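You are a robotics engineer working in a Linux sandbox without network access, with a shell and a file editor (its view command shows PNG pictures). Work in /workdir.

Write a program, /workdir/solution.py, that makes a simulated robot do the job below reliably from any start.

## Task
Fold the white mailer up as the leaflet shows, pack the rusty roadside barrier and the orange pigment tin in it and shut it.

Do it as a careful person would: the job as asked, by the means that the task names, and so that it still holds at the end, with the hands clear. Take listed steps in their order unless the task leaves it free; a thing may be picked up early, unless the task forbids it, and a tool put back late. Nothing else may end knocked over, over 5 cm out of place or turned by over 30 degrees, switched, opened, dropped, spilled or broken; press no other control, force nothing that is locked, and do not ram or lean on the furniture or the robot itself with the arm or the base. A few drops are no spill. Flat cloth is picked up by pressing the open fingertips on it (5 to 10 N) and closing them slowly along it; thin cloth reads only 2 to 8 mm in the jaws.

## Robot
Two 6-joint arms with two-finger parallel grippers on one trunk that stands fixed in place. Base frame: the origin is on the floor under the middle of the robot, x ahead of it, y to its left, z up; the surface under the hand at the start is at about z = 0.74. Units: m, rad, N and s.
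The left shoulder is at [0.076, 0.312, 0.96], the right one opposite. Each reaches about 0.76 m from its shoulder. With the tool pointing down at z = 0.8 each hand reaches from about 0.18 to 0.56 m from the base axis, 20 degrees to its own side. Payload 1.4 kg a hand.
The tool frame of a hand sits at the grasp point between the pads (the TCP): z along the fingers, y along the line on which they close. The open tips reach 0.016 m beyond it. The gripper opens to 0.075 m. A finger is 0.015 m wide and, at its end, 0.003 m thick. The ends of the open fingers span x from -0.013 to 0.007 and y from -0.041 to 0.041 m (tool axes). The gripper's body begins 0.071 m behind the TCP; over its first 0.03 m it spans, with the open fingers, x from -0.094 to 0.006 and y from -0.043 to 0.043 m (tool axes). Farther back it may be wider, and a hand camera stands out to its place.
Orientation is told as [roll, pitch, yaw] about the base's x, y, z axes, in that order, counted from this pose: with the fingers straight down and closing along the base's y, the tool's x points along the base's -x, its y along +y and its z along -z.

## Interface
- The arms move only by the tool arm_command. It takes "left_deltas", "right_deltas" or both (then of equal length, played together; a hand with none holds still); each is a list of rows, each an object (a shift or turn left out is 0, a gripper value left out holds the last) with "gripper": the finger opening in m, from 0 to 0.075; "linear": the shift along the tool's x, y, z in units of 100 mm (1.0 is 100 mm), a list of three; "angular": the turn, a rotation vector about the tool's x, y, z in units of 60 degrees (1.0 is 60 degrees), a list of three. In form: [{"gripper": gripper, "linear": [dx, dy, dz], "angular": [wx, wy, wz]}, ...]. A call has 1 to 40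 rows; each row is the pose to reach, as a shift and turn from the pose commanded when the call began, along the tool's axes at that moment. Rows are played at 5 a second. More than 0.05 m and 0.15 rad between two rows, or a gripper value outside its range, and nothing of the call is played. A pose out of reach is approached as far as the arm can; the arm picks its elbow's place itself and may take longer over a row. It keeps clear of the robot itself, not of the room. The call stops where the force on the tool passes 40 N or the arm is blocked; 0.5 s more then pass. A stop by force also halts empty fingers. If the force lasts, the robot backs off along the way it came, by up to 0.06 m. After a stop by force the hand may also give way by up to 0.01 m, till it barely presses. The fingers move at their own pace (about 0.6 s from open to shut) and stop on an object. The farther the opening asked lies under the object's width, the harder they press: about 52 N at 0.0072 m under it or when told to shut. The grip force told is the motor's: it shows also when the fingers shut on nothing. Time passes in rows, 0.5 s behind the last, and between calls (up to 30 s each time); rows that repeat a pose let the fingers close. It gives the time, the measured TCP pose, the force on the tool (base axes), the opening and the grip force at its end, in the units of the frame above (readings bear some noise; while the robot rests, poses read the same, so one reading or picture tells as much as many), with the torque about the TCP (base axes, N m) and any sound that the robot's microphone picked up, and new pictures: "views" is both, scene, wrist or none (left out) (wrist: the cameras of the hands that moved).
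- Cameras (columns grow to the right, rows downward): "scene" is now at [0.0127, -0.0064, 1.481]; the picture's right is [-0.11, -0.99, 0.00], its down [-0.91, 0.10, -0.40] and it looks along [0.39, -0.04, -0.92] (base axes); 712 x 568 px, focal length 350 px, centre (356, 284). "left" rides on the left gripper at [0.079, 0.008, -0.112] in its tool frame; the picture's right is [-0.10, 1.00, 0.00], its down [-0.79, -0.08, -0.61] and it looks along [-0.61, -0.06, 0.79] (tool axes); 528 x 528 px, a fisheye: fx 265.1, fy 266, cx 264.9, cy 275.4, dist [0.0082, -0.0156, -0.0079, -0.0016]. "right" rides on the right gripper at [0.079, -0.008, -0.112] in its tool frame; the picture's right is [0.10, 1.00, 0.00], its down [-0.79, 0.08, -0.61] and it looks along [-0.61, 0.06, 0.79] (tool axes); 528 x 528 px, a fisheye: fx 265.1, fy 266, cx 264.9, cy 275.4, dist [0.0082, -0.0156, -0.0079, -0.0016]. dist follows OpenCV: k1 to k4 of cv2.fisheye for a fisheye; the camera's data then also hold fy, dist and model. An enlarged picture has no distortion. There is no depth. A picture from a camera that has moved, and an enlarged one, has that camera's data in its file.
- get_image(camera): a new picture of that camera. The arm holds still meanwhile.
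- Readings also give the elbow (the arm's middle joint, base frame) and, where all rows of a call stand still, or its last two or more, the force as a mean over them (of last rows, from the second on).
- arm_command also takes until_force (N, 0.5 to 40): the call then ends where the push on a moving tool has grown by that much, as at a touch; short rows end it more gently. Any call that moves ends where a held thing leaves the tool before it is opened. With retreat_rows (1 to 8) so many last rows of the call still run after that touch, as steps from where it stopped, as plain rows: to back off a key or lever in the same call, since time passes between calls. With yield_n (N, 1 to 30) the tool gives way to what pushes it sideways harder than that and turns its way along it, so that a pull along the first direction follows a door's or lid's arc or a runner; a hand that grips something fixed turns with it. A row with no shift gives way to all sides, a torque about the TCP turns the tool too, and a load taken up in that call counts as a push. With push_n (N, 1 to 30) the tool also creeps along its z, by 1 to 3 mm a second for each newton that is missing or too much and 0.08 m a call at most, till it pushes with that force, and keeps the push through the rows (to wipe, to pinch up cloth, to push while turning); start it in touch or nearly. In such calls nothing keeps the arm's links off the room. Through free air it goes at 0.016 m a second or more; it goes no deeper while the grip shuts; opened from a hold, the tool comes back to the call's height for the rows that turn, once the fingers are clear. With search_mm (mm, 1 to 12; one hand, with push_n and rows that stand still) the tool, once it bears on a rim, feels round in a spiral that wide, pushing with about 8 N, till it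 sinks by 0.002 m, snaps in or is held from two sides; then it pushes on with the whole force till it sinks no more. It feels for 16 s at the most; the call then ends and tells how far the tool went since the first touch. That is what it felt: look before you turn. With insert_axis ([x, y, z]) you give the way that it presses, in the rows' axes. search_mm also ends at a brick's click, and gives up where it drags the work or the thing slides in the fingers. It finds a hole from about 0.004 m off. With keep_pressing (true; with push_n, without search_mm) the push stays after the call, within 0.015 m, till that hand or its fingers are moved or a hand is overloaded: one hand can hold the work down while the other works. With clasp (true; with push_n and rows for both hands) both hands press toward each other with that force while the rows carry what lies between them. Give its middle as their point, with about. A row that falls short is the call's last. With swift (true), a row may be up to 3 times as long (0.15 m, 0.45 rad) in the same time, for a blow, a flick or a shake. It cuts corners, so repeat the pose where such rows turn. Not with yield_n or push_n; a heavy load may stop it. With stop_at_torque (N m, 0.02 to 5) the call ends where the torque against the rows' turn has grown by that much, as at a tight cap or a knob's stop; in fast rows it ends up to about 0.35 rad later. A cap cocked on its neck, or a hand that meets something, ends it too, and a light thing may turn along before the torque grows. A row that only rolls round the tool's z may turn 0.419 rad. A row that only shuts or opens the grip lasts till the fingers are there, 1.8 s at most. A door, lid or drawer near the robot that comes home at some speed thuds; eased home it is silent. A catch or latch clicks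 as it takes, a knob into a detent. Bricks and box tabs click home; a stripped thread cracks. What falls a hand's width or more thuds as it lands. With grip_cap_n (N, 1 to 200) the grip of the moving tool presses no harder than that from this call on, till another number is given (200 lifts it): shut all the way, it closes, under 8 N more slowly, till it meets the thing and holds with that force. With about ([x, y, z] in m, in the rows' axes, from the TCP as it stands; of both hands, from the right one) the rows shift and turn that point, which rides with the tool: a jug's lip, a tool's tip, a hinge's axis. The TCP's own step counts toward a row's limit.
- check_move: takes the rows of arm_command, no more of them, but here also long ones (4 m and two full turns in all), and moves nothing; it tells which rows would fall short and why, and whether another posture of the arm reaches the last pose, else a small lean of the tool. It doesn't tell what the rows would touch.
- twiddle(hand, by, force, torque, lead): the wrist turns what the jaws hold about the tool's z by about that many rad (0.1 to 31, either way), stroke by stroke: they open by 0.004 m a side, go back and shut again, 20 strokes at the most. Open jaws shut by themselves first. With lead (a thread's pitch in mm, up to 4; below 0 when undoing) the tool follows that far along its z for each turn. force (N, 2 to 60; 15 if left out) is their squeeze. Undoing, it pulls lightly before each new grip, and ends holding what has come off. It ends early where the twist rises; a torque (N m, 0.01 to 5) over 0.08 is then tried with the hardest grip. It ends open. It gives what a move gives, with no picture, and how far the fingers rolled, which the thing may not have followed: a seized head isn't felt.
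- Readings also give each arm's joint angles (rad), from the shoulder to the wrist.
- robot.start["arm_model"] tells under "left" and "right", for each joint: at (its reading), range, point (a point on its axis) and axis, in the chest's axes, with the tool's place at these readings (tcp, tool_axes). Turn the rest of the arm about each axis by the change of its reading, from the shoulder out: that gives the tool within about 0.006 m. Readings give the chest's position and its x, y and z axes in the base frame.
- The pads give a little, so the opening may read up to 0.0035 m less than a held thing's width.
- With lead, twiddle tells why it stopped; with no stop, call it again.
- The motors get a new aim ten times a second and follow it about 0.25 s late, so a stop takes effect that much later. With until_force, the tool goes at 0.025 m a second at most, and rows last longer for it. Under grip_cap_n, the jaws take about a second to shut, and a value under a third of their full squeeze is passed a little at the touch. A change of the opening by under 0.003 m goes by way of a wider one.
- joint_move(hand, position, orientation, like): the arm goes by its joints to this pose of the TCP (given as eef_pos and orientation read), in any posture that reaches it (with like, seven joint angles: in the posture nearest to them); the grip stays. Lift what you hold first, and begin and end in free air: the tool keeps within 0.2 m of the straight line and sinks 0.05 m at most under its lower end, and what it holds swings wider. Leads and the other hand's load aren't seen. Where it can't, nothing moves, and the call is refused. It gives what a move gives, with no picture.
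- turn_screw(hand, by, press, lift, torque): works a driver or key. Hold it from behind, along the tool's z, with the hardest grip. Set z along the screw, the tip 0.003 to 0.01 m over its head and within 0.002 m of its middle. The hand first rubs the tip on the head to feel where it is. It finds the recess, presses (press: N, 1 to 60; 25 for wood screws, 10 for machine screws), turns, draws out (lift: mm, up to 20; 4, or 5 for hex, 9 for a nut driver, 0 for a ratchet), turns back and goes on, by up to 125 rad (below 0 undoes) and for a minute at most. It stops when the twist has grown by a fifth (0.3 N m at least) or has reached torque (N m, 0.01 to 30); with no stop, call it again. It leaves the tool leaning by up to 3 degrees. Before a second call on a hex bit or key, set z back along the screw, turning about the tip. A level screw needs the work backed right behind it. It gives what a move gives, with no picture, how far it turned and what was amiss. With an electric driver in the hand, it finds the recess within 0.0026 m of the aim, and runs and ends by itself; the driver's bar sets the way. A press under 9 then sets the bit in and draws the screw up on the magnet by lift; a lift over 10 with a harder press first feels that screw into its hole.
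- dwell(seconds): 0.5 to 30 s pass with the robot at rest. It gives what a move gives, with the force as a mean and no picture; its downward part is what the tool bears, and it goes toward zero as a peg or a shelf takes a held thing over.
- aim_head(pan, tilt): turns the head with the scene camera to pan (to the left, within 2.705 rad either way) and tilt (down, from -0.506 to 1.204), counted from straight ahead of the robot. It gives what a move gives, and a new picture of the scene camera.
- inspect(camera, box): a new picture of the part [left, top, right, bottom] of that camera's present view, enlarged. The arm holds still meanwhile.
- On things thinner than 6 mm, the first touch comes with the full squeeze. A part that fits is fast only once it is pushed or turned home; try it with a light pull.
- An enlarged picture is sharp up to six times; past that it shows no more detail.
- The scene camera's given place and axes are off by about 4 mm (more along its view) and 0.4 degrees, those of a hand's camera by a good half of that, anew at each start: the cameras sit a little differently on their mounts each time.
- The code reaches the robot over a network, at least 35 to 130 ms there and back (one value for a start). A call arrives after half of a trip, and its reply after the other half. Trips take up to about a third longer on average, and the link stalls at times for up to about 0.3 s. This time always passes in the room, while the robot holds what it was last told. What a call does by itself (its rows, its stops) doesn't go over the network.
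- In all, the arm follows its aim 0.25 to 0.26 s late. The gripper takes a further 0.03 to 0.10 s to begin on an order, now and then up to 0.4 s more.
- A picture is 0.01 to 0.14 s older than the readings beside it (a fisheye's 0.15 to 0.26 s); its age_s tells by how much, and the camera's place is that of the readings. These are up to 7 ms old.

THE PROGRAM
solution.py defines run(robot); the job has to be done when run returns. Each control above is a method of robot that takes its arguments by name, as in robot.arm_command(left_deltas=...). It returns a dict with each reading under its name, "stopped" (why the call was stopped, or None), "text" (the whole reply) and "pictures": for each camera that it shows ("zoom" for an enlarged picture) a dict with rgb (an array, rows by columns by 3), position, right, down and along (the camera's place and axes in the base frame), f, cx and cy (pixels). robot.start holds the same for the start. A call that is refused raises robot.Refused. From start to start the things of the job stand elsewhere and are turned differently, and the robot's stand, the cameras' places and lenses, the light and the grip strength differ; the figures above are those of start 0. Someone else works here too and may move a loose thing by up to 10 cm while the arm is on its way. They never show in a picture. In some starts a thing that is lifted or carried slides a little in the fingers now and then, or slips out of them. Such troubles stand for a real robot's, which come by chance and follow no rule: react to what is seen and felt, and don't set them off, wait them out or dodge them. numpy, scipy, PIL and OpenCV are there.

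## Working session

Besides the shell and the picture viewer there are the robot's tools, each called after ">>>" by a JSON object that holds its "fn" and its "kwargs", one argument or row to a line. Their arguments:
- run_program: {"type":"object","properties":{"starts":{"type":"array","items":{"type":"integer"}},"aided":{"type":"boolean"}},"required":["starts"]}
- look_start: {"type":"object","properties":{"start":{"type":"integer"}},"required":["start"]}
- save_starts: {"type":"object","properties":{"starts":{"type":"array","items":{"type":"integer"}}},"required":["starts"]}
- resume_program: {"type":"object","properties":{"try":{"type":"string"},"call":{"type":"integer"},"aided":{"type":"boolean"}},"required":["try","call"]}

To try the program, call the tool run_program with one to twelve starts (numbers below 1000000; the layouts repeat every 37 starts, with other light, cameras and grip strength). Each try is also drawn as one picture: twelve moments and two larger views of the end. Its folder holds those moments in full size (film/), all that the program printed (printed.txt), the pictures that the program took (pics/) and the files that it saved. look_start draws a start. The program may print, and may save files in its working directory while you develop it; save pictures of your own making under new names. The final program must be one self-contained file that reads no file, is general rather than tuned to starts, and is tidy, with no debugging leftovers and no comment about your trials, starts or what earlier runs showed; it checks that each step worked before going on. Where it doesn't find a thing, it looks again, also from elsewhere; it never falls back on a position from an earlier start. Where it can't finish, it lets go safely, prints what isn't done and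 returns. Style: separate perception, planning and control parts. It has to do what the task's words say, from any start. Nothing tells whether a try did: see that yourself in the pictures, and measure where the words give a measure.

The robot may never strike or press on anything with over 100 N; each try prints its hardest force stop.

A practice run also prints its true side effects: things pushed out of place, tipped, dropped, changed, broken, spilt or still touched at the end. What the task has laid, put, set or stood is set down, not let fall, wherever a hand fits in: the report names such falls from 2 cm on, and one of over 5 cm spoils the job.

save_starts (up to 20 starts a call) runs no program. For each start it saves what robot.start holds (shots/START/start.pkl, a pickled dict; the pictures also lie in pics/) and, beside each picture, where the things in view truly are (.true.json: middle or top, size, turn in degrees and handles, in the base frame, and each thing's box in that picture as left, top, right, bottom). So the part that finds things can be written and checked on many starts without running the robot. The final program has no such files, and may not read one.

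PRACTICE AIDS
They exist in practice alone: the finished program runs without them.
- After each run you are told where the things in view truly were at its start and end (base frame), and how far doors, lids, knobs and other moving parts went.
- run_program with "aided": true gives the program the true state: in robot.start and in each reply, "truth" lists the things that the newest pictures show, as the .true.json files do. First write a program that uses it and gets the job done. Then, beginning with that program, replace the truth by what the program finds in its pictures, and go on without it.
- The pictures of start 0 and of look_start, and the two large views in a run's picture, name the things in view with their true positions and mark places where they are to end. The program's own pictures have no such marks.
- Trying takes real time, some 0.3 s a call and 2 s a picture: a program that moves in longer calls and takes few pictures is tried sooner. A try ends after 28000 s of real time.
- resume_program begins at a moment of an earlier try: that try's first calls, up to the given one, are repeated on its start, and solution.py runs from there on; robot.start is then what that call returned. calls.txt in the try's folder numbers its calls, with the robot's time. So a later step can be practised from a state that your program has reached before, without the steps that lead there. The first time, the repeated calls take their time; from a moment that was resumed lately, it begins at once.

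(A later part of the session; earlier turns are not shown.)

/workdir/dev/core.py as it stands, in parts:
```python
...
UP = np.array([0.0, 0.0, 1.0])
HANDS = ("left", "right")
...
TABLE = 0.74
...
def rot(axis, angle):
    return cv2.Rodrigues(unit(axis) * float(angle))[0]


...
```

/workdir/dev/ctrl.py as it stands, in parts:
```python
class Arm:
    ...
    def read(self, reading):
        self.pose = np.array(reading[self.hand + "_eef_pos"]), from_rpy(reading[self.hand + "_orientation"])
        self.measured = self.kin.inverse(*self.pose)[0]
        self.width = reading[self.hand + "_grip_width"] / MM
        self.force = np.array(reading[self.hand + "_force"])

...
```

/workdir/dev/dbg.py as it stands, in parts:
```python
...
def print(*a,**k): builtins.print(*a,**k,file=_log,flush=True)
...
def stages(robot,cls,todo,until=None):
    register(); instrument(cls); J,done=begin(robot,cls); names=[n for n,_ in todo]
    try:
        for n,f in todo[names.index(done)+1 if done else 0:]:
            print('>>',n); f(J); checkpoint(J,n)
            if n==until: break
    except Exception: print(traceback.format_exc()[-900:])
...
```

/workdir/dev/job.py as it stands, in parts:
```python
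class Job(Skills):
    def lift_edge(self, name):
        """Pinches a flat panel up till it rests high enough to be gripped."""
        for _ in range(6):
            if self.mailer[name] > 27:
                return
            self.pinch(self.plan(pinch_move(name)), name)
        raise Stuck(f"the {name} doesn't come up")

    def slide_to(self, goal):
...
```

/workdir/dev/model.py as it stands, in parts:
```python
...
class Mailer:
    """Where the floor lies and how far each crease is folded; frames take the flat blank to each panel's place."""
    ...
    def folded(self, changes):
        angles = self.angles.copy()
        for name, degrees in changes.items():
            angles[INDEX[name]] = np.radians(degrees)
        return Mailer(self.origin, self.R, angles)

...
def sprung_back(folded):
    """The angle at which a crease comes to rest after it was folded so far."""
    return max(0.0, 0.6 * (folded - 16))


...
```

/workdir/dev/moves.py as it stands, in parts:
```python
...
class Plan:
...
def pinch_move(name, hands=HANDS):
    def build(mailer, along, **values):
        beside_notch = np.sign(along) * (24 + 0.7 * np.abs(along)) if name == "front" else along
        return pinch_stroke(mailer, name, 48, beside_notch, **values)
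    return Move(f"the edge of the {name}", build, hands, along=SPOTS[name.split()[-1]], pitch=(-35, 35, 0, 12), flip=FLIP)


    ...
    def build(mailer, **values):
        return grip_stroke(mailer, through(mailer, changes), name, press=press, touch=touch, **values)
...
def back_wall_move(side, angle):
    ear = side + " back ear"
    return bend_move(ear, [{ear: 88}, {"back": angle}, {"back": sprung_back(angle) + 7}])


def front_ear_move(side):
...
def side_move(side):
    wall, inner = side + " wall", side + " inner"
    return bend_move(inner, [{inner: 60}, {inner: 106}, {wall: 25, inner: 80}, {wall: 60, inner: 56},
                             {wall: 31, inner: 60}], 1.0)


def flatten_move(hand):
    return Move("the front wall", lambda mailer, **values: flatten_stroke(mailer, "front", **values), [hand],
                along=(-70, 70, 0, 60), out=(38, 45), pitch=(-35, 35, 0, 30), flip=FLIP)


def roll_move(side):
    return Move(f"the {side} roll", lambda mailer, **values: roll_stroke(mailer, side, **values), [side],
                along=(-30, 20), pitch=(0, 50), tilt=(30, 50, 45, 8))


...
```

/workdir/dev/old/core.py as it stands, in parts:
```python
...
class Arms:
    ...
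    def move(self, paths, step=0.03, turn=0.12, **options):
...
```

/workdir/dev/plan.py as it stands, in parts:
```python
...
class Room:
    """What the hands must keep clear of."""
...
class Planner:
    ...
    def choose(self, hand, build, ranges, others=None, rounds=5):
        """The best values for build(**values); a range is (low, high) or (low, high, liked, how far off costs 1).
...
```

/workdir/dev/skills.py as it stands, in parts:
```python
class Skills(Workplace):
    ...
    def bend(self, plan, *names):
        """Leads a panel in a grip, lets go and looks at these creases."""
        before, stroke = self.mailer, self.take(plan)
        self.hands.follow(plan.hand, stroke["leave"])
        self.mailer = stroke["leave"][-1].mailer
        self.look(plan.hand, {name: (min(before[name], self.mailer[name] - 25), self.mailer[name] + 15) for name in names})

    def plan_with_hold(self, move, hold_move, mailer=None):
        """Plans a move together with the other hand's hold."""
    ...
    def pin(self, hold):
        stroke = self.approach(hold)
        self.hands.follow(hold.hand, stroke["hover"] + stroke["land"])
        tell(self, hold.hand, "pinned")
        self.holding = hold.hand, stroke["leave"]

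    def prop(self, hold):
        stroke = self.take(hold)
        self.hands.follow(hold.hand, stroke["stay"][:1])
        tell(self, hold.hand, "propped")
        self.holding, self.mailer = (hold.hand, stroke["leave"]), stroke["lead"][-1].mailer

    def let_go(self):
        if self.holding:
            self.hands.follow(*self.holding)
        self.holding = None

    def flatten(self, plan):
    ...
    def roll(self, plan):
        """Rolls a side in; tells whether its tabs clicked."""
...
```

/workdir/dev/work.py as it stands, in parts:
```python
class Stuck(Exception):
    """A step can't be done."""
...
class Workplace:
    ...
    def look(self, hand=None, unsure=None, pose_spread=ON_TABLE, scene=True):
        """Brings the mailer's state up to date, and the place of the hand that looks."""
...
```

```bash
cd /workdir; cat dev/eyes.py dev/work.py dev/skills.py dev/job.py dev/e20.py
```

```text
ON_TABLE = np.array([0.006, 0.006, 0.0, 0.0, 0.0, 0.04])
IN_AIR = np.array([0.006, 0.006, 0.006, 0.1, 0.1, 0.04])
CUT_AT_START = np.zeros(len(PANELS))


def camera_pose(kin, q, errors, seat):
    """Where a hand camera is at these read angles; errors are the joints' offsets and the mount's shift and turn."""
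    p, R = kin.forward(q + errors[:6] + kin.sag(q))[:2]
    R_seat = R @ cv2.Rodrigues(errors[9:12])[0]
    return p + R @ errors[6:9] + R_seat @ seat[0], R_seat @ seat[1]


class Eyes:
    """Takes pictures and places their cameras by what is known of their errors."""

    def __init__(self, robot, hands):
        self.robot, self.hands = robot, hands
        self.seats, self.errors, self.head, self.head_error = {}, {}, None, np.zeros(6)
        for hand in HANDS:
            view, (p, R) = View(robot.start["pictures"][hand]), hands[hand].pose
            self.seats[hand], self.errors[hand] = ((view.position - p) @ R, R.T @ view.R), np.zeros(12)

    def mask_arms(self, view):
        mask = np.zeros(view.blocked.shape, np.uint8)
        for arm in self.hands.arms.values():
            balls = arm_balls(arm.kin, arm.angles(), arm.width)
            sight = balls - view.position
            shown = (unit(sight) @ view.R[:, 2] > 0.15) & (np.linalg.norm(sight, axis=1) > RADII + 0.045)
            centres = view.project(balls)
            sizes = view.focal[0] * (RADII + 0.002) / np.maximum(sight @ view.R[:, 2], 0.02)
            if view.dist is not None:
                sizes = view.focal[0] * (RADII + 0.002) / np.linalg.norm(sight, axis=1)
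            for centre, size in zip(centres[shown], sizes[shown]):
                cv2.circle(mask, np.round(centre).astype(int).tolist(), int(size), 1, -1)
        dark = cv2.blur(view.rgb.max(2), (5, 5)) < 0.28 * np.percentile(view.rgb.max(2), 90)
        view.blocked = cv2.dilate(mask | dark, np.ones((3, 3))) > 0
        return view

    def raw(self, hand):
        """A picture of a hand's camera as given, and the arm's read angles that go with it."""
        view = View(self.robot.get_image(camera=hand)["pictures"][hand])
        R = view.R @ self.seats[hand][1].T
        return view, self.hands[hand].kin.inverse(view.position - R @ self.seats[hand][0], R)[0]

    def placed(self, hand, view, q):
        arm = self.hands[hand]
        view.position, view.R = camera_pose(arm.kin, q - arm.kin.FLEX * arm.torque, self.errors[hand], self.seats[hand])
        view.hub = view.position - view.R @ self.seats[hand][1].T @ self.seats[hand][0]
        view.spread = np.array([0.0015, 0.0015, 0.0015, 0.006, 0.006, 0.006])
        return self.mask_arms(view)

    def wrist(self, hand):
        return self.placed(hand, *self.raw(hand))

    def corrected(self, picture):
        view = View(picture)
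        view.nudge(self.head_error)
        view.spread = np.array([0.0015, 0.0015, 0.0015, 0.0015, 0.0015, 0.002])
        return self.mask_arms(view)

    def scene(self, pan=None, tilt=None):
        reply = self.robot.get_image(camera="scene") if pan is None else self.robot.aim_head(pan=pan, tilt=tilt)
        self.head = self.corrected(reply["pictures"]["scene"])
        return self.head

    def close_up(self, points, margin=15):
        """The part of the scene camera's view round these points, enlarged."""
        pixels = self.head.project(points)
        size = np.array(self.head.rgb.shape[1::-1])
        half = min(((np.ptp(pixels, axis=0) + 2 * margin) / size).max(), 1.0) * size / 2
        centre = np.clip((pixels.min(0) + pixels.max(0)) / 2, half, size - half)
        box = np.round(np.r_[centre - half, centre + half]).astype(int).tolist()
        return self.corrected(self.robot.inspect(camera="scene", box=box)["pictures"]["zoom"])

    def learn_mount(self, hand, view, q):
        arm = self.hands[hand]
        error = mount_error(view, *arm.kin.forward(q)[:2], arm.width * MM)
        if error is not None:
            self.errors[hand][6:9] = error
        return error

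    def sight(self, hand, view, q, mailer):
        """Where a hand camera is in the mailer's axes, or None if it doesn't show the mailer well."""
        self.placed(hand, view, q).spread = np.array([0.01, 0.01, 0.01, 0.06, 0.06, 0.06])
        _, agreed, expected = fit_mailer(mailer, [view], np.zeros(6), CUT_AT_START, reaches=(36, 30, 20, 12, 8, 5, 3, 3))
        if agreed.sum() < max(90, 0.6 * expected.sum()):
            return None
        return hand, q, (view.position - mailer.origin) @ mailer.R, mailer.R.T @ view.R

    def calibrate(self, sights, mailer, mounts):
        """Finds the joints' offsets, the mounts' errors and the mailer's place that explain these sights."""
        spread = np.r_[[0.015] * 3, [0.08] * 3, 0.0006, 0.0006, 0.002, [0.005] * 3]
        prior = np.r_[np.concatenate([np.r_[np.zeros(6), mounts[hand], np.zeros(3)] for hand in HANDS]), 0, 0, 0]

        def moved(x):
            return mailer.laid(*(mailer.origin[:2] + x[24:26]), mailer.yaw + np.degrees(x[26]))

        def misses(x):
            blank, rows = moved(x), [(x - prior) / np.r_[spread, spread, 0.01, 0.01, 0.04]]
            for hand, q, position, R in sights:
                seat, errors = self.seats[hand], x[12 * HANDS.index(hand):][:12]
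                p_model, R_model = camera_pose(self.hands[hand].kin, q, errors, seat)
                to_tcp = -seat[1].T @ seat[0]
                rows.append((p_model + R_model @ to_tcp - blank.origin - blank.R @ (position + R @ to_tcp)) / 0.0012)
                rows.append(rotvec(R_model @ (blank.R @ R).T) / 0.006)
            return np.concatenate(rows)
        x = least_squares(misses, prior, loss="soft_l1", x_scale=0.01).x
        for i, hand in enumerate(HANDS):
            self.errors[hand] = x[12 * i:12 * i + 12]
            self.hands[hand].reoffset(self.errors[hand][:6])
        return moved(x)

    def calibrate_head(self, mailer):
        view = self.close_up(rim_of(mailer))
        position, R = view.position, view.R
        view.spread = np.array([0.004, 0.004, 0.006, 0.007, 0.007, 0.007])
        _, agreed, expected = fit_mailer(mailer, [view], np.zeros(6), CUT_AT_START)
        if agreed.sum() > 0.5 * expected.sum():
            turn = view.R @ R.T @ cv2.Rodrigues(self.head_error[3:])[0]
            self.head_error = np.r_[self.head_error[:3] + view.position - position, rotvec(turn)]

    def track(self, mailer, views, unsure, pose_spread=ON_TABLE):
        """The mailer as these views show it, and the share of its edges that agree.

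        unsure gives for some creases the angles between which they are searched.
        """
        loose = CARRIED_BY[:, [INDEX[name] for name in unsure]].any(1)
        angle_spread = np.where(mailer.angles != 0, 0.06, 0.01)
        cameras = [(v.position, v.R, v.hub) for v in views]
        mailer = fit_mailer(mailer, views, pose_spread, angle_spread / 2, ~loose)[0]
        for name, (low, high) in unsure.items():
            tried = np.arange(low, high + 1, 1.5)
            scores = [agreement(mailer.folded({name: a}), views, CARRIED_BY[:, INDEX[name]])
                      - abs(a - mailer[name]) / 15 for a in tried]
            mailer = mailer.folded({name: tried[np.argmax(scores)]})
            angle_spread[INDEX[name]] = 0.06
        for view, camera in zip(views, cameras):
            view.position, view.R, view.hub = camera
        return fit_mailer(mailer, views, pose_spread, angle_spread, reaches=(10, 8, 5, 3, 3))


class Stuck(Exception):
    """A step can't be done."""


def other(hand):
    return HANDS[1 - HANDS.index(hand)]


class Workplace:
    """What the robot knows of the table, and its ways to look and to get about."""

    def __init__(self, robot):
        self.hands, self.room = Hands(robot), Room()
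        self.eyes, self.planner = Eyes(robot, self.hands), Planner(self.room)
        self.mailer = self.wood = self.holding = None

    def obstacle(self, hand):
        """The other arm as it stands."""
        arm = self.hands[other(hand)]
        return arm_balls(arm.kin, arm.angles(), arm.width), RADII

    def go(self, hand, q, opening):
        arm = self.hands[hand]
        way = self.planner.route(hand, arm.target, q, max(opening, arm.width), self.mailer, self.obstacle(hand))
        if way is None or not self.hands.travel(hand, way, opening):
            raise Stuck(f"the {hand} hand finds no free way")

    def go_to(self, hand, step):
        self.hands[hand].shift = np.zeros(3)
        self.go(hand, self.hands[hand].goal(step)[0], step.opening)

    def park(self, hand):
        kin = self.hands[hand].kin
        q = kin.inverse(np.array([0.17, 0.55 * kin.side, 1.0]), rot(UP, 0.9 * kin.side) @ DOWN)[0]
        if np.abs(q - self.hands[hand].target).max() > 0.2:
            self.go(hand, q, OPEN)

    def survey(self):
        """Finds the table, the blank, the leaflet and the goods with the arms out of the way."""
        for hand in HANDS:
            self.park(hand)
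        for pan, tilt in ((0.0, 1.15), (0.3, 1.1), (-0.3, 1.1)):
            view = self.eyes.scene(pan, tilt)
            top = Overhead(view, (0.1, -0.6), (0.95, 0.75), 0.005)
            self.wood = wood_colour(top)
            self.mailer = None if self.wood is None else find_blank(top, self.wood)
            if self.mailer is not None:
                break
        else:
            raise Stuck("the flat mailer isn't to be seen")
        room = self.room
        table = room.near, room.far, room.right, room.left = find_table(top, self.wood)
        room.far = max(room.far, room.near + 0.55)
        leaflet = find_leaflet(top, self.wood, table, covered_by(self.mailer, view, top, 0.02))
        room.blocks["next table"] = Block((0.6, room.right - 0.33, TABLE), (0.8, 0.6, 0.18))
        room.blocks["leaflet"] = leaflet or leaflet_at(room.near + 0.33, room.right + 0.48, 0.0, 0.5)
        room.blocks.update(find_goods(view, self.wood, table, self.mailer))

    def calibrate(self):
        """Learns the errors of both arms and all cameras from the outline of the flat blank."""
        sights, mounts = [], {}
        for hand in HANDS:
            measured = []
            for q in self.planner.lookouts(hand, self.mailer, 6):
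                self.go(hand, q, OPEN)
                view, read = self.eyes.raw(hand)
                measured += [e for e in [self.eyes.learn_mount(hand, view, read)] if e is not None]
                mounts[hand] = np.median(measured, 0) if measured else np.zeros(3)
                sight = self.eyes.sight(hand, view, read, self.mailer)
                if sight is not None:
                    sights.append(sight)
                    self.mailer = self.eyes.calibrate(sights, self.mailer, {h: mounts.get(h, np.zeros(3)) for h in HANDS})
            self.park(hand)
        self.eyes.calibrate_head(self.mailer)
        return sights

    def look(self, hand=None, unsure=None, pose_spread=ON_TABLE, scene=True):
        """Brings the mailer's state up to date, and the place of the hand that looks."""
        views = [self.eyes.wrist(hand)] if hand else []
        hub = views[0].hub if hand else None
        if scene:
            views.append(self.eyes.close_up(rim_of(self.mailer)))
        self.mailer, agreed, expected = self.eyes.track(self.mailer, views, unsure or {}, pose_spread)
        if hand:
            self.hands[hand].shift = views[0].hub - hub
        return views, agreed, expected

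    def plan(self, *moves, mailer=None, beside=None, rounds=5):
        """The best plan for any of these moves; from a cost of 100 on it can't be done."""
        mailer, best = mailer or self.mailer, None
        for move in moves:
            for hand in move.hands:
                if (self.holding and self.holding[0] == hand) or (best and best.cost < 2):
                    continue
                others = self.obstacle(hand) if self.holding else beside
                cost, values = self.planner.choose(hand, lambda **v: move.build(mailer, **v), move.ranges, others, rounds)
                if best is None or cost < best.cost:
                    best = Plan(move, hand, cost, values)
        return best

    def approach(self, plan):
        """Goes to where a stroke begins and gives the stroke as it fits what the hand sees from there."""
        if plan.cost >= 100:
            raise Stuck(f"no hand can get at {plan.move.what}")
        if not self.holding:
            self.park(other(plan.hand))
        self.go_to(plan.hand, steps_of(plan(self.mailer))[0])
        self.look(plan.hand, scene=False)
        return plan(self.mailer)


class Skills(Workplace):
    """The strokes as the hands play them."""

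    def pinch(self, plan, name):
        hand, stroke, rest = plan.hand, self.approach(plan), self.mailer[name]
        self.hands.follow(hand, stroke["hover"])
        self.hands.settle(hand)
        self.hands.follow(hand, stroke["land"])
        stroke = plan(self.mailer, held=self.hands.squeeze(hand, 40, 12))
        tell(self, hand, "shut")
        self.hands.anchor(hand, stroke["tip"][0])
        for step in stroke["tip"]:
            step.opening = 40
        self.hands.follow(hand, stroke["tip"])
        tell(self, hand, "tipped")
        self.hands.follow(hand, stroke["leave"], grip_cap_n=200)
        self.mailer = stroke["leave"][-1].mailer
        self.look(hand, {name: (rest - 3, self.mailer[name] + 30)})

    def take(self, plan):
        """Grips a panel and leads it; gives the stroke, or None where the fingers shut on nothing."""
        hand, stroke = plan.hand, self.approach(plan)
        self.hands.follow(hand, stroke["reach"] + stroke["lead"][:1][:0])
        self.hands.follow(hand, stroke["lead"][:1])
        width = self.hands.squeeze(hand, 0)
        tell(self, hand, "gripped")
        for steps in ([[s] for s in stroke["lead"][1:]] if EACH else [stroke["lead"][1:]]):
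            self.hands.follow(hand, steps)
            tell(self, hand, "led")
        return stroke

    def bend(self, plan, *names):
        """Leads a panel in a grip, lets go and looks at these creases."""
        before, stroke = self.mailer, self.take(plan)
        self.hands.follow(plan.hand, stroke["leave"])
        self.mailer = stroke["leave"][-1].mailer
        self.look(plan.hand, {name: (min(before[name], self.mailer[name] - 25), self.mailer[name] + 15) for name in names})

    def plan_with_hold(self, move, hold_move, mailer=None):
        """Plans a move together with the other hand's hold."""
        mailer, tried, beside = mailer or self.mailer, [], None
        while len(tried) < 4 and all(plan.cost + hold.cost > 12 for plan, hold in tried):
            plan = self.plan(move, mailer=mailer, beside=beside)
            steps = steps_of(plan(mailer))
            hold = self.plan(hold_move(other(plan.hand), [step.mailer for step in steps[4:-3:2]]),
                             beside=self.planner.swept(plan.hand, steps))
            beside = self.planner.swept(hold.hand, hold(self.mailer)["stay"])
            tried.append((plan, hold))
        return min(tried, key=lambda pair: pair[0].cost + pair[1].cost)

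    def pin(self, hold):
        stroke = self.approach(hold)
        self.hands.follow(hold.hand, stroke["hover"] + stroke["land"])
        tell(self, hold.hand, "pinned")
        self.holding = hold.hand, stroke["leave"]

    def prop(self, hold):
        stroke = self.take(hold)
        self.hands.follow(hold.hand, stroke["stay"][:1])
        tell(self, hold.hand, "propped")
        self.holding, self.mailer = (hold.hand, stroke["leave"]), stroke["lead"][-1].mailer

    def let_go(self):
        if self.holding:
            self.hands.follow(*self.holding)
        self.holding = None

    def flatten(self, plan):
        hand, stroke = plan.hand, self.approach(plan)
        self.hands.follow(hand, stroke["reach"] + stroke["lead"][:1])
        self.hands.squeeze(hand, 0)
        self.hands.follow(hand, stroke["lead"][1:])
        for steps in ([[s] for s in stroke["press"]] if EACH else [stroke["press"]]):
            self.hands.follow(hand, steps)
            tell(self, hand, "pressed")
        for step in stroke["ease"]:
            self.hands.follow(hand, [step])
        self.hands.follow(hand, stroke["leave"])
        self.mailer = stroke["leave"][-1].mailer

    def roll(self, plan):
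        """Rolls a side in; tells whether its tabs clicked."""
        hand, stroke = plan.hand, self.approach(plan)
        self.hands.follow(hand, stroke["reach"])
        steps = stroke["over"] + stroke["home"] + stroke["seat"]
        for part in ([[s] for s in steps] if EACH else [steps]):
            self.hands.follow(hand, part, grip_cap_n=25)
            tell(self, hand, "rolled")
        self.hands.squeeze(hand, 5, 8)
        tell(self, hand, "squeezed")
        snap(self, hand)
        self.hands.follow(hand, stroke["leave"], grip_cap_n=200)
        tell(self, hand, "off")
        self.mailer = stroke["leave"][-1].mailer


class Job(Skills):
    def lift_edge(self, name):
        """Pinches a flat panel up till it rests high enough to be gripped."""
        for _ in range(6):
            if self.mailer[name] > 27:
                return
            self.pinch(self.plan(pinch_move(name)), name)
        raise Stuck(f"the {name} doesn't come up")

    def slide_to(self, goal):
        for _ in range(5):
            m = self.mailer
            if np.linalg.norm(m.origin[:2] - goal[:2]) < 0.012 and abs((m.yaw - goal[2] + 180) % 360 - 180) < 4:
                return
            way = self.planner.slide_way(m, goal)
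            if way is None:
                break
            handles = [name for name in ("front", "left back ear", "right back ear") if m[name] > 27]
            for count in (24, 17, 11, 6):
                plan = self.plan(*(slide_move(m, name, way[:count]) for name in handles))
                if plan.cost < 100:
                    break
            self.bend(plan, *handles)
        raise Stuck("the mailer can't be slid to where the hands reach it")
def init(J):
    J.holding=None; r=J.room; r.near,r.far,r.right,r.left=J.table; r.blocks['leaflet']=leaflet_at(0.617,0.01,0.0)
    J.lift_edge('front')
def slide(J): J.slide_to((0.36,0.21,-88))
def ear(side):
    def f(J):
        e=side+' back ear'; J.lift_edge(e); J.bend(J.plan(back_ear_move(side)),e)
    return f
def back(J):
    for _ in range(3):
        if J.mailer['back']>42: break
        for a in (91,78,66,55):
            p=J.plan(*(back_wall_move(s,a) for s in HANDS))
            if p.cost<20: break
        print('raise to',a); J.bend(p,'back')
def centre(J): J.slide_to((0.38,0.08,-90))
def run(robot):
    stages(robot,Job,[('cal',0),('front',init),('slide',slide),('lbe',ear('left')),('rbe',ear('right')),('back',back),('centre',centre)])
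```

```bash
cd /workdir; cat dev/dbg.py dev/fake.py dev/why.py dev/lib.py mkd.sh last.sh pm.sh; nproc; ls runs | tail -5
```

```text
np.set_printoptions(precision=3, suppress=True, linewidth=220)
import builtins, pickle, os, time, sys, traceback
from PIL import Image
_log=open('log.txt','w')
def print(*a,**k): builtins.print(*a,**k,file=_log,flush=True)
TR={}
def short(n): return n[13:].replace('outer wall','wall').replace('wall top','top').replace('inner wall','inner').replace('lid wing','wing').replace('tuck flap','flap').replace('front wall','front').replace('back wall','back')
def ab(n): return n.replace('left ','L').replace('right ','R').replace('front ear','fe').replace('back ear','be').replace(' ','')
class Spy:
    def __init__(s,robot,n=0): s.r=robot; s.n=n; s.start=robot.start; s.Refused=robot.Refused; s.fresh={}; s.t=0; s.upd(robot.start)
    def upd(s,r):
        s.t=r.get('time',s.t)
        for t in r.get('truth',[]):
            k=short(t['name']) if 'now' in t else t['name']; TR[k]=t['now'] if 'now' in t else t; s.fresh[k]=s.n
    def __getattr__(s,name):
        f=getattr(s.r,name)
        def call(**k):
            r=f(**k); s.n+=1; s.upd(r); open('texts.txt','a').write(f'#{s.n} {name} '+str({a:(len(b) if isinstance(b,list) else b) for a,b in k.items()})+'\n'+str(r.get('text'))+'\n')
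            if r.get('stopped'): print(f'   !! call {s.n} stopped:',r['stopped'])
            if 'out of reach' in r.get('text',''): print(f'   !! call {s.n}',[l for l in r['text'].split('\n') if 'out of reach' in l][0][45:])
            if 'heard' in r.get('text',''): print(f'   ~~ call {s.n}',r['text'][r['text'].index('heard'):].split('\n')[0])
            return r
        return call
SPY=None
def truth_line(m=None):
    out=[f"{ab(k)}={TR[k]:.0f}{'' if SPY.fresh[k]==SPY.n else '?'}" for k in INDEX if k in TR and abs(TR[k])>1.5]
    t=TR.get('white mailer')
    if t: out.append(f"@{t['centre'][0]*1000:.0f},{t['centre'][1]*1000:.0f},{t['yaw']:.0f}"+(f" z{t['centre'][2]*1000-741:.0f} tilt{t['tilt']}" if t['tilt'] or t['centre'][2]>0.7425 else ''))
    return ' '.join(out)
def est_line(m): return ' '.join(f"{ab(k)}={m[k]:.0f}" for k in INDEX if abs(m[k])>1.5)+f" @{m.origin[0]*1000:.1f},{m.origin[1]*1000:.1f},{m.yaw:.1f}"
def overlay(view,m):
    im=view.rgb.copy(); im[view.blocked]=im[view.blocked]*0.6+[0,0,60]
    panel,place,pix,nor=outline_in(view,m.frames)
    if len(pix):
      off,f=find_edges(view,pix,nor,3)
      for p,o,ff in zip(pix,off,f): cv2.circle(im,tuple(np.round(p*16).astype(int).tolist()),16,(0,200,0) if ff and abs(o)<1.5 else (255,0,0),-1,cv2.LINE_AA,4)
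    return im
def tell(J,h,tag):
    a=J.hands[h]; m=J.mailer; R=a.kin.forward(a.angles())[1]
    loc=lambda p:np.round((p-m.origin)@m.R*1000).astype(int).tolist()
    e=(a.place()-a.kin.forward(a.target)[0]-a.shift)@m.R*1000
    print(f"  [{SPY.n}] {tag} {h[0].upper()} tip{loc(a.place(TIP))} err{np.round(e).astype(int).tolist()} w={a.width:.1f} F{np.round(a.force@m.R).astype(int).tolist()} |",truth_line())
def snap(J,h=None,scene=True):
    if h: J.eyes.wrist(h)
    if scene: J.eyes.close_up(rim_of(J.mailer))
def instrument(cls):
    look=cls.look
    def look2(s,hand=None,unsure=None,*a,**k):
        before=s.mailer; shots=[]; track=s.eyes.track
        def tr(m,views,*aa):
            pickle.dump((m,[{**v.__dict__,'bright':None} for v in views],aa,{k:TR[k] for k in TR if SPY.fresh[k]>=SPY.n-2}),open(f'look{SPY.n:03}.pkl','wb')); return track(m,views,*aa)
        s.eyes.track=tr
        try: r=look(s,hand,unsure,*a,**k)
        finally: del s.eyes.track
        views,ag,ex=r; ims=[overlay(v,s.mailer) for v in views]; H=max(i.shape[0] for i in ims)
        Image.fromarray(np.hstack([np.pad(i,((0,H-i.shape[0]),(0,0),(0,0))) for i in ims])).save(f'ov{SPY.n:03}.jpg',quality=88)
        print(f"  [{SPY.n}] look {ag.sum():.0f}/{ex.sum():.0f}",'' if not hand else np.round(s.hands[hand].shift*1000,1),est_line(s.mailer),'|',truth_line())
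        return r
    cls.look=look2
    choose=Planner.choose
    def choose2(s,hand,build,ranges,*a,**k):
        c,v=choose(s,hand,build,ranges,*a,**k)
        if not getattr(s,'quiet',0): print(f"  plan {hand[0].upper()} {c:.1f}",' '.join(f'{k}={x:.0f}' for k,x in v.items()))
        return c,v
    Planner.choose=choose2
def checkpoint(J,name):
    r=J.hands.robot; rep=J.hands.reply; J.hands.robot=J.eyes.robot=None; J.hands.reply={k:v for k,v in rep.items() if k!='pictures'}
    pickle.dump((J,SPY.n,dict(TR)),open(f'cp_{name}.pkl','wb')); J.hands.robot=J.eyes.robot=r
    print(f'== {name} call {SPY.n} t={SPY.t:.0f} real={time.time()-T0:.0f}')
T0=time.time()
def begin(robot,cls):
    """new job, or the one of /workdir/resume.txt when resumed"""
    global SPY
    if robot.start.get('time',0)>0.5:
        path=open('/workdir/resume.txt').read().strip(); J,n,tr=pickle.load(open(path,'rb'))
        SPY=Spy(robot,n); TR.update(tr); SPY.fresh={k:0 for k in TR}; J.hands.robot=J.eyes.robot=SPY; J.__class__=cls
        return J,path.split('cp_')[-1][:-4]
    SPY=Spy(robot); return cls(SPY),None
def stages(robot,cls,todo,until=None):
    register(); instrument(cls); J,done=begin(robot,cls); names=[n for n,_ in todo]
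    try:
        for n,f in todo[names.index(done)+1 if done else 0:]:
            print('>>',n); f(J); checkpoint(J,n)
            if n==until: break
    except Exception: print(traceback.format_exc()[-900:])
def register():
    import types
    m=types.ModuleType('sol'); sys.modules['sol']=m; mine=Mailer.__module__
    for k,v in list(globals().items()):
        if isinstance(v,type) and v.__module__==mine: v.__module__='sol'; setattr(m,k,v)
def cal(J):
    s=J.calibrate(); print(len(s),'sights',[(h,np.degrees(J.eyes.errors[h][:6]).round(1),(J.eyes.errors[h][6:9]*1000).round(1)) for h in HANDS],J.eyes.head_error*1000)
    J.look()
def sur(J):
    J.survey(); print(np.round(J.table,3),est_line(J.mailer),{k:(b.centre.round(3).tolist(),round(np.degrees(b.yaw))) for k,b in J.room.blocks.items()})
EACH=False
"""dry run: fake.py checkpoint  (perfect arms, looks change nothing)"""
import sys,os,time; os.chdir('/tmp'); cp=sys.argv[1]
src=open('/workdir/solution.py').read().replace("open('/workdir/resume.txt').read().strip()",repr(cp)).replace("_log=open('log.txt','w')","_log=sys.stdout").replace("import builtins, pickle","import sys, builtins, pickle")
exec(src); exec(open('/workdir/dev/why.py').read())
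def play(s,rows,**o):
    SPY.n+=1
    for h,poses in rows.items():
        a=s[h]; *a.aim,a.opening=poses[-1]; a.adrift=False; a.width=max(a.opening,3) if a.opening!=40 else 68
        a.measured=a.target-a.offsets-a.kin.sag(a.target)+a.kin.FLEX*a.torque; a.pose=a.kin.forward(a.measured)[:2]; SPY.t+=0.2*len(poses)+0.6
    return True
Hands.play=play
def instrument(cls):
    cls.look=lambda s,*a,**k:None
    ch=Planner.choose
    def choose2(s,hand,build,ranges,*a,**k):
        t=time.time(); c,v=ch(s,hand,build,ranges,*a,**k)
        if not getattr(s,'quiet',0):
            print(f"  plan {hand[0].upper()} {c:.1f}",' '.join(f'{k}={x:.0f}' for k,x in v.items()),f'{time.time()-t:.1f}s')
            if c>float(os.environ.get('WHY',1e9)): print(why(s,hand,build(**v),*a[:1]))
        return c,v
    Planner.choose=choose2
tell=lambda *a:None; snap=tell
class R: start={'time':1}; Refused=Exception; dwell=lambda **k:{}
run(R)
def why(pl,hand,stroke,others=None):
    """per step: tightest joint, tightest gap"""
    kin=pl.kin[hand]; out=[]
    for part,steps in stroke.items():
        row=[]
        for s in steps:
            q,mg=kin.inverse(s.p,s.R); d=np.minimum(q-kin.LOW,kin.HIGH-q); j=d.argmin()
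            b=arm_balls(kin,q,s.opening); g=pl.room.gaps(b,s.mailer,s.touch,others); i=g.argmin()
            t=''
            if mg<0.15: t+=f"J{j+1}={np.degrees(q[j]):.0f}" if d[j]<=mg+1e-9 else f"far{mg:.2f}"
            if g[i]<0.7:
                who='finger' if FINGERS[i] else 'link' if i>=len(HAND) else 'cam' if HAND[i,0]>0.01 else 'body'
                cg=card_gaps(s.mailer,b[i:i+1])[:,0]; cg[[INDEX[n] for n in s.touch if n in INDEX]]+=FINGERS[i]; cg[[INDEX[n[:-5]] for n in s.touch if n.endswith(' face')]]+=TIPS[i]
                c={PANELS[cg.argmin()].name:cg.min(),'table':b[i,2]-TABLE+(FINGERS[i] and 'table' in s.touch),'trunk':min(k.gaps(b[i]) for k in TRUNK),**{k:v.gaps(b[i]) for k,v in pl.room.blocks.items()}}
                k=min(c,key=c.get); k=k if (c[k]-RADII[i])/SLACK[i]<g[i]+0.05 else 'arm'
                t+=f" {who}/{k}:{g[i]:.1f}"
            row.append(t or '.')
        out.append(part+': '+', '.join(row))
    return '\n'.join(out)
import json,sys,os,glob,pickle
from PIL import Image
for _f in os.environ.get('PARTS','core model vision').split(): exec(open(f'/workdir/dev/{_f}.py').read())
np.set_printoptions(precision=4, suppress=True, linewidth=200)
def loadpic(path):
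    path=path[:-4] if path.endswith('.png') else path
    d=json.load(open(path+'.json')); d['rgb']=np.array(Image.open(path+'.png').convert('RGB')); return d
def overlay(view,m,scale=2,all=True):
    im=cv2.resize(view.rgb,None,fx=scale,fy=scale,interpolation=cv2.INTER_CUBIC).copy()
    panel,place,pix,nor=outline_in(view,m.frames)
    if len(pix):
      off,f=find_edges(view,pix,nor,3)
      for p,o,ff in zip(pix,off,f):
        c=(0,255,0) if ff and abs(o)<1.3 else (255,0,0)
        cv2.circle(im,tuple(np.round(((p+0.5)*scale-0.5)*16).astype(int).tolist()),16,c,-1,cv2.LINE_AA,4)
    return im
def save(ims,path='/workdir/pics/m.png',cols=3):
    h=max(i.shape[0] for i in ims); w=max(i.shape[1] for i in ims); cols=min(cols,len(ims))
    out=np.zeros((h*((len(ims)+cols-1)//cols),w*cols,3),np.uint8)
    for k,i in enumerate(ims): out[k//cols*h:k//cols*h+i.shape[0],k%cols*w:k%cols*w+i.shape[1]]=i
    Image.fromarray(out).save(path)
def truth(s,cam='scene'):
    return {x['name']:x for x in json.load(open(f'/workdir/shots/{s}/pics/000_{cam}.true.json'))['things']}
def start(s): return pickle.load(open(f'/workdir/shots/{s}/start.pkl','rb'))
def recs(d):
    out=[]; f=open(d+'/rec.pkl','rb')
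    try:
        while True: out.append(pickle.load(f))
    except EOFError: return out
def lastrun(): return sorted(glob.glob('/workdir/runs/*'))[-1]
./mk.sh core model vision survey plan strokes moves ctrl eyes work skills job dbg "$@"
#!/bin/bash
# last.sh [width] [tail]
cd /workdir; n=$(ls runs | tail -1 | cut -c1-3); for d in runs/${n}_*; do echo "### $d"; cat $d/log.txt $d/printed.txt | cut -c1-${1:-240} | tail -n ${2:-200}; done
#!/bin/bash
cd /workdir; rm -f pics/m.png; d=$(ls -d runs/* | tail -1); python3 dev/mont.py pics/m.png ${1:-4} ${2:-400} $(ls $d/pics/*.png | grep -v /000_ | grep -E "${3:-png}")
2
033_start2
034_start2
035_start2
036_start2
037_start2
```

```bash
cd /workdir; grep -E "^==|^>>" runs/037_start2/log.txt; grep -n -A14 ">> back" runs/037_start2/log.txt | cut -c1-230; cat mk.sh; sed -n 1,40p dev/t22.py
```

```text
>> front
== front call 69 t=166 real=216
>> slide
== slide call 87 t=205 real=291
>> lbe
== lbe call 116 t=275 real=404
>> rbe
== rbe call 145 t=347 real=530
>> back
== back call 172 t=426 real=682
>> centre
71:>> back
72-  plan L 200.6 along=-7 out=32 pitch=29 flip=-0
73-  plan R 587.4 along=-7 out=38 pitch=98 flip=0
74-  plan L 249.4 along=-9 out=38 pitch=25 flip=0
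75-  plan R 519.6 along=-12 out=18 pitch=23 flip=-0
76-  plan L 134.1 along=-8 out=19 pitch=13 flip=-0
77-  plan R 585.4 along=-9 out=38 pitch=106 flip=1
78-  plan L 163.1 along=-2 out=21 pitch=5 flip=1
79-  plan R 372.0 along=-11 out=21 pitch=13 flip=-0
80-  plan L 6.9 along=15 out=37 pitch=10 flip=-0
81-  plan R 577.4 along=-12 out=38 pitch=125 flip=0
82-  plan L 115.7 along=-4 out=38 pitch=-2 flip=1
83-  plan R 217.3 along=-8 out=18 pitch=11 flip=-1
84-raise to 66
85-  [147] look 280/310 [ 0.  -0.   0.3] front=48 Lbe=74 Rbe=77 @369.6,214.8,-85.7 | front=48 Lbe=76 Rbe=76 @367,217,-85
#!/bin/bash
cd /workdir/dev; out=""; for f in "$@"; do out="$out $f.py"; done; cat $out > ../solution.py; python3 -m py_compile ../solution.py
python3 undef.py
import os,time; os.environ['PARTS']='core model vision plan survey strokes why'
exec(open('/workdir/dev/lib.py').read())
room=Room(); pl=Planner(room)
def f(c): return f"{c:<3.0f}" if c<100 else '-  '
def thr(m,ch):
    st=[m]
    for c in ch: st.append(st[-1].folded(c))
    return between(st[1:],20)
def grip(m,h,n,ch,**r): return (h,lambda **k:grip_stroke(m,thr(m,ch),n,**k),dict(r,flip=FLIP))
def pinch(m,h,n,al): return (h,lambda **k:pinch_stroke(m,n,48,**k),dict(along=al,pitch=(-35,35,0,12),flip=FLIP))
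F={'front':88}
def side(h): return h
def OPS(m0):
    o={}
    for s in HANDS:
        S=s[0].upper(); e=s+' back ear'; m=m0.folded(F)
        o[S+'bePin']=pinch(m,s,e,(-5,15))
        o[S+'beOv']=grip(m.folded({e:35}),s,e,[{e:60},{e:150},{e:100}],along=(-10,15),out=(20,32),pitch=(-50,50,0,45))
        m=m.folded({'left back ear':85,'right back ear':85})
        o[S+'up65']=grip(m,s,e,[{e:88},{'back':65},{'back':35}],along=(-15,15),out=(15,40),pitch=(-50,100))
        o[S+'up90']=grip(m.folded({'back':30}),s,e,[{e:88},{'back':91}],along=(-10,20),out=(15,40),pitch=(-20,100))
        n=s+' inner'; m=m0
        o[S+'inPin']=pinch(m,s,n,(-40,40))
        o[S+'inOv']=grip(m.folded({n:35}),s,n,[{n:60},{n:146},{n:90}],along=(-45,45),out=(22,35),pitch=(-50,50,0,45))
        m=m0.folded({'front':88,'back':90,**{f'{a} {b} ear':87 for a in HANDS for b in ('front','back')},'left inner':72,'right inner':72})
        o[S+'lift']=grip(m,s,n,[{n:75},{s+' wall':25,n:62},{s+' wall':60,n:62},{s+' wall':28,n:72}],along=(-45,45,0,60),out=(25,40),pitch=(-45,45,0,30))
        m=m.folded({s+' wall':26,n:67})
        o[S+'roll']=(s,lambda m=m,s=s,**k:roll_stroke(m,s,**k),dict(along=(-30,25),pitch=(0,50),tilt=(30,50,45,10)))
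    return o
if __name__=='__main__':
  if sys.argv[1]=='why':
    x,y,yaw=map(float,sys.argv[2:5]); o=OPS(Mailer([x,y,TABLE],rot(UP,np.radians(yaw))))
    for k in sys.argv[5:]:
        h,b,r=o[k]; c,v=pl.choose(h,b,r); print(k,round(c),{k:round(x) for k,x in v.items()}); print(why(pl,h,b(**v)))
  else:
    first=1
    for yaw in map(float,sys.argv[1:]):
      for x in (0.33,0.38):
        for y in (-0.04,0.04,0.12):
          o=OPS(Mailer([x,y,TABLE],rot(UP,np.radians(yaw))))
```

```bash
cd /workdir
python3 - <<'E'
import re
p='dev/moves.py'; s=open(p).read()
s=s.replace('{"back": sprung_back(angle) + 7}','{"back": sprung_back(angle - 8) + 2}')
open(p,'w').write(s)
p='dev/job.py'; s=open(p).read()
s+='''
    def raise_back(self):
        """Lifts the back wall by an ear till it rests half way up."""
        for _ in range(4):
            if self.mailer["back"] > 38:
                return
            for angle in (100, 88, 78, 66, 55):
                plan = self.plan(*(back_wall_move(side, angle) for side in HANDS))
                if plan.cost < 20:
                    break
            self.bend(plan, "back")
        raise Stuck("the back wall doesn't come up")

    def stand_front(self):
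        """Folds the front wall flat on the floor, from where it springs back upright."""
        for _ in range(3):
            if self.mailer["front"] > 83:
                return
            plan, hold = min((self.plan_with_hold(flatten_move(hand), pin_move) for hand in HANDS),
                             key=lambda pair: pair[0].cost + pair[1].cost)
            self.pin(hold)
            self.flatten(plan)
            self.let_go()
            self.look(plan.hand, {"front": (55, 105), "left front ear": (-55, 5), "right front ear": (-55, 5)})
        raise Stuck("the front wall doesn't stay up")

    def fold_front_ear(self, side):
        ear = side + " front ear"
        for _ in range(3):
            if self.mailer[ear] > 70:
                return
            self.bend(self.plan(front_ear_move(side)), ear, "front")
        raise Stuck(f"the {ear} doesn't stay in")

    def crease_side(self, side):
        wall, inner = side + " wall", side + " inner"
        self.lift_edge(inner)
        self.bend(self.plan(side_move(side)), wall, inner)

    def roll_in(self, side, hold_move):
        upright = self.mailer.folded({"back": 91}) if hold_move is prop_move else self.mailer
        plan, hold = self.plan_with_hold(roll_move(side), hold_move, upright)
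        self.prop(hold) if hold_move is prop_move else self.pin(hold)
        self.roll(plan)
        self.let_go()
        self.look(plan.hand, {side + " wall": (20, 100), "back": (30, 100)})
'''
open(p,'w').write(s)
E
cat > dev/e21.py <<'E'
def run(robot):
    stages(robot,Job,[('rbe',0),('back',Job.raise_back),('centre',lambda J:J.slide_to((0.38,0.08,-90))),('stand',Job.stand_front),
      ('rfe',lambda J:J.fold_front_ear('right')),('lfe',lambda J:J.fold_front_ear('left')),('rside',lambda J:J.crease_side('right')),('rroll',lambda J:J.roll_in('right',prop_move)),
      ('lside',lambda J:J.crease_side('left')),('lroll',lambda J:J.roll_in('left',pin_move))])
E
./mkd.sh e21; echo /workdir/runs/037_start2/cp_rbe.pkl > resume.txt; time WHY=25 python3 dev/fake.py $(cat resume.txt) 2>&1 | grep -v "^ *$" | cut -c1-200 | awk '/^>> centre/{f=1} f' | head -150
```

```text
>> centre
  plan L 3.4 along=-7 out=22 pitch=-4 flip=0 1.2s
  plan R 5.5 along=68 out=22 pitch=-15 flip=-0 1.1s
  plan L 0.0 along=7 out=23 pitch=44 flip=-0 1.0s
== centre call 163 t=42 real=24
>> stand
  plan L 0.0 along=1 out=44 pitch=0 flip=0 0.9s
  plan R 150.5 x=59 y=41 lean_x=32 lean_y=14 roll=-133 1.3s
hover:  body/arm:-1.0,  body/arm:-0.2,  body/arm:-0.9
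land:  finger/right back ear:-1.0,  finger/right back ear:-1.1
stay:  finger/right back ear:-1.1,  finger/right back ear:-1.1,  finger/right back ear:-1.1,  finger/right back ear:-1.1,  finger/right back ear:-1.1,  finger/right back ear:-1.1
leave:  finger/right back ear:-0.9,  finger/right back ear:-0.3,  body/arm:-0.9
  plan L 0.6 along=-41 out=39 pitch=11 flip=0 1.0s
  plan R 9.2 x=62 y=13 lean_x=29 lean_y=-19 roll=-175 1.4s
  plan R 0.2 along=16 out=42 pitch=-9 flip=-1 0.8s
  plan L 149.6 x=39 y=50 lean_x=-24 lean_y=15 roll=-82 1.2s
hover:  body/arm:0.2,  finger/left back ear:-1.0,  finger/left back ear:-1.0
land:  finger/left back ear:-1.0,  finger/left back ear:-1.0
stay:  finger/left back ear:-1.0,  finger/left back ear:-1.0,  finger/left back ear:-1.0,  finger/left back ear:-1.0,  finger/left back ear:-1.0,  finger/left back ear:-1.0
leave:  finger/left back ear:-1.0,  finger/left back ear:-1.1,  body/arm:0.3
  plan R 0.7 along=31 out=38 pitch=-16 flip=-1 1.4s
  plan L 122.3 x=39 y=50 lean_x=-34 lean_y=-3 roll=147 1.6s
hover:  body/arm:0.2,  finger/left back ear:0.0,  body/arm:-0.3
land:  body/arm:-0.2,  body/arm:-0.2
stay:  body/arm:-0.2,  body/arm:-0.2,  body/arm:-0.2,  body/arm:-0.2,  body/arm:-0.2,  body/arm:-0.2
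leave:  body/arm:-0.3,  finger/left back ear:-0.3,  body/arm:0.2
  plan R 1.2 along=55 out=39 pitch=-17 flip=-0 1.4s
  plan L 7.0 x=51 y=21 lean_x=-26 lean_y=-28 roll=-180 1.6s
== stand call 176 t=76 real=37
>> rfe
  plan L 0.3 along=-6 out=42 pitch=89 flip=1 1.2s
== rfe call 183 t=103 real=38
>> lfe
  plan L 0.1 along=-8 out=42 pitch=84 flip=-1 0.9s
== lfe call 189 t=123 real=39
>> rside
  plan L 16.2 along=-40 pitch=23 flip=-1 0.5s
  plan R 147.3 along=8 pitch=26 flip=1 0.6s
hover: ., .
land: ., .
tip: ., ., ., .,  finger/right back ear:-0.9,  finger/right front ear:-0.8
leave:  finger/right back ear:-1.0, ., .
  plan L 18.4 along=-40 pitch=23 flip=-0 0.6s
  plan R 150.9 along=5 pitch=25 flip=0 0.6s
hover: ., .
land: ., .
tip: ., ., ., .,  finger/right back ear:-0.9,  finger/right front ear:-1.0
leave:  finger/right front ear:-1.1, ., .
  plan L 126.6 along=20 out=38 pitch=39 flip=-0 1.1s
reach: far-0.11, far-0.08, far-0.05, far-0.03
lead: J6=119, J6=121, J6=122, J6=122, J6=121, J6=121, J6=121, J6=122, J6=122, J6=122, J6=122, J6=122, J6=122, J6=123, J6=123, J6=123
leave: J6=123, J6=121, J6=118
  plan R 0.1 along=-5 out=34 pitch=12 flip=0 1.0s
== rside call 208 t=205 real=44
>> rroll
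  plan R 0.0 along=-5 pitch=31 tilt=45 0.8s
  plan L 0.0 along=-2 out=25 pitch=40 flip=-0 1.7s
== rroll call 221 t=254 real=47
>> lside
  plan L 158.8 along=40 pitch=-8 flip=-1 0.6s
hover: ., .
land: ., .
tip: .,  body/left wing:0.6,  body/left wing:-0.4,  body/left wing:-1.1,  body/left wing:-1.1, J4=81 body/left wing:-1.1
leave: J4=82 finger/left back ear:-1.3,  body/left wing:-1.1,  finger/left wing:0.4
  plan R 325.7 along=-26 pitch=35 flip=1 0.6s
hover: far-0.39 finger/left front ear:-0.6, far-0.39 finger/left front ear:-0.6
land: far-0.40 finger/left front ear:-0.6, far-0.40 finger/left front ear:-0.6
tip: far-0.38 finger/front:0.2, far-0.29 link/trunk:0.4, far-0.06, .,  link/trunk:0.2,  link/trunk:-0.6
leave:  link/trunk:-0.5, far0.14, far-0.40 finger/left front ear:-0.1
Traceback (most recent call last):
  File "<string>", line 1769, in stages
  File "<string>", line 1786, in <lambda>
  File "<string>", line 1676, in crease_side
  File "<string>", line 1622, in lift_edge
  File "<string>", line 1524, in pinch
  File "<string>", line 1512, in approach
sol.Stuck: no hand can get at the edge of the left inner
real	0m49.022s
user	0m57.467s
sys	0m2.602s
```

```bash
cd /workdir; cat > dev/e21.py <<'E'
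def run(robot):
    stages(robot,Job,[('rbe',0),('inners',lambda J:[J.lift_edge(s+' inner') for s in HANDS]),('back',Job.raise_back),('centre',lambda J:J.slide_to((0.38,0.08,-90))),('stand',Job.stand_front),
      ('rfe',lambda J:J.fold_front_ear('right')),('lfe',lambda J:J.fold_front_ear('left')),('rside',lambda J:J.crease_side('right')),('rroll',lambda J:J.roll_in('right',prop_move)),
      ('lside',lambda J:J.crease_side('left')),('lroll',lambda J:J.roll_in('left',pin_move))])
E
./mkd.sh e21;  time python3 dev/fake.py $(cat resume.txt) 2>&1 | grep -v "^ *$" | cut -c1-200 | grep -vE "plan . [2-9][0-9][0-9]\." | head -150
```

```text
>> inners
Traceback (most recent call last):
  File "<string>", line 1769, in stages
  File "<string>", line 1784, in <lambda>
  File "<string>", line 1622, in lift_edge
  File "<string>", line 1524, in pinch
  File "<string>", line 1512, in approach
sol.Stuck: no hand can get at the edge of the left inner
real	0m2.429s
user	0m2.423s
sys	0m0.177s
```

```bash
cd /workdir; WHY=20 python3 dev/fake.py $(cat resume.txt) 2>&1 | cut -c1-200 | head -14
cat > dev/t24.py <<'E'
import os,time; os.environ['PARTS']='core model vision plan survey strokes moves why'
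exec(open('/workdir/dev/lib.py').read())
room=Room(); pl=Planner(room)
def f(c): return f"{c:<3.0f}" if c<100 else '-  '
def cost(m,move,h): return pl.choose(h,lambda **v:move.build(m,**v),move.ranges,None,3)[0]
if __name__=='__main__':
  for yaw in map(float,sys.argv[1:]):
    for x in (0.32,0.36,0.42):
      for y in (0.0,0.1,0.2,0.3):
        m=Mailer([x,y,TABLE],rot(UP,np.radians(yaw))); row=[]
        for n in ('front','left inner','right inner','left back ear','right back ear'):
            mm=m.folded({'front':45}) if n!='front' else m
            row.append(''.join(w[0] for w in n.split())+':'+''.join(f(cost(mm,pinch_move(n),h)) for h in HANDS))
        print(yaw,x,y,' '.join(row),flush=True)
E
(python3 dev/t24.py -90 > /tmp/a.txt & python3 dev/t24.py -60 > /tmp/b.txt; wait); cat /tmp/a.txt /tmp/b.txt
```

```text
>> inners
  plan L 665.4 along=-40 pitch=-9 flip=-1 0.6s
hover:  finger/arm:-6.3,  finger/arm:-6.3
land:  finger/arm:-6.3,  finger/arm:-6.3
tip:  finger/arm:-5.8,  finger/arm:-5.7,  finger/arm:-5.1,  finger/arm:-4.2,  finger/arm:-3.0,  finger/arm:-1.4
leave:  finger/arm:-1.6,  finger/arm:-4.7,  finger/arm:-6.3
  plan R 711.9 along=-9 pitch=35 flip=1 0.6s
hover: far-1.10 link/trunk:-1.5, far-1.10 link/trunk:-1.5
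land: far-1.10 finger/front:-1.5, far-1.10 finger/front:-1.5
tip: far-1.08 finger/front:-1.5, far-1.00 link/trunk:-1.3, far-0.77 finger/left front ear:-1.2, far-0.55 finger/front:-1.5, far-0.35 finger/front:-1.1, far-0.18 finger/left front ear:-1.2
leave: far-0.17 finger/left front ear:-1.2, far-0.57 finger/front:-1.2, far-1.10 link/trunk:-0.8
Traceback (most recent call last):
  File "<string>", line 1769, in stages
  File "<string>", line 1784, in <lambda>
-90.0 0.32 0.0 f:2  2   li:0  -   ri:-  0   lbe:3  8   rbe:8  3  
-90.0 0.32 0.1 f:1  4   li:0  -   ri:0  3   lbe:0  -   rbe:1  18 
-90.0 0.32 0.2 f:1  8   li:0  -   ri:0  -   lbe:0  -   rbe:0  -  
-90.0 0.32 0.3 f:1  -   li:0  -   ri:0  -   lbe:0  -   rbe:0  -  
-90.0 0.36 0.0 f:3  3   li:0  -   ri:-  0   lbe:4  12  rbe:12 4  
-90.0 0.36 0.1 f:1  4   li:0  -   ri:1  3   lbe:0  -   rbe:2  -  
-90.0 0.36 0.2 f:1  9   li:0  -   ri:0  -   lbe:0  -   rbe:0  -  
-90.0 0.36 0.3 f:1  -   li:0  -   ri:0  -   lbe:0  -   rbe:0  -  
-90.0 0.42 0.0 f:9  9   li:0  -   ri:-  0   lbe:8  -   rbe:-  8  
-90.0 0.42 0.1 f:6  10  li:0  -   ri:4  4   lbe:2  -   rbe:6  -  
-90.0 0.42 0.2 f:6  -   li:0  -   ri:0  -   lbe:0  -   rbe:2  -  
-90.0 0.42 0.3 f:11 -   li:0  -   ri:0  -   lbe:0  -   rbe:0  -  
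-60.0 0.32 0.0 f:0  8   li:4  -   ri:-  0   lbe:6  3   rbe:11 1  
-60.0 0.32 0.1 f:0  -   li:1  -   ri:7  0   lbe:1  -   rbe:1  7  
-60.0 0.32 0.2 f:0  -   li:1  -   ri:0  3   lbe:0  -   rbe:0  -  
-60.0 0.32 0.3 f:0  -   li:0  -   ri:0  18  lbe:0  -   rbe:0  -  
-60.0 0.36 0.0 f:0  17  li:2  17  ri:-  0   lbe:9  5   rbe:-  2  
-60.0 0.36 0.1 f:0  -   li:0  -   ri:-  0   lbe:3  -   rbe:3  8  
-60.0 0.36 0.2 f:0  -   li:0  -   ri:1  4   lbe:0  -   rbe:0  -  
-60.0 0.36 0.3 f:0  -   li:0  -   ri:0  -   lbe:0  -   rbe:0  -  
-60.0 0.42 0.0 f:0  -   li:7  4   ri:-  0   lbe:15 8   rbe:-  4  
-60.0 0.42 0.1 f:0  -   li:0  -   ri:-  1   lbe:6  -   rbe:7  15 
-60.0 0.42 0.2 f:0  -   li:0  -   ri:6  6   lbe:1  -   rbe:4  -  
-60.0 0.42 0.3 f:1  -   li:0  -   ri:1  -   lbe:0  -   rbe:2  -  
```

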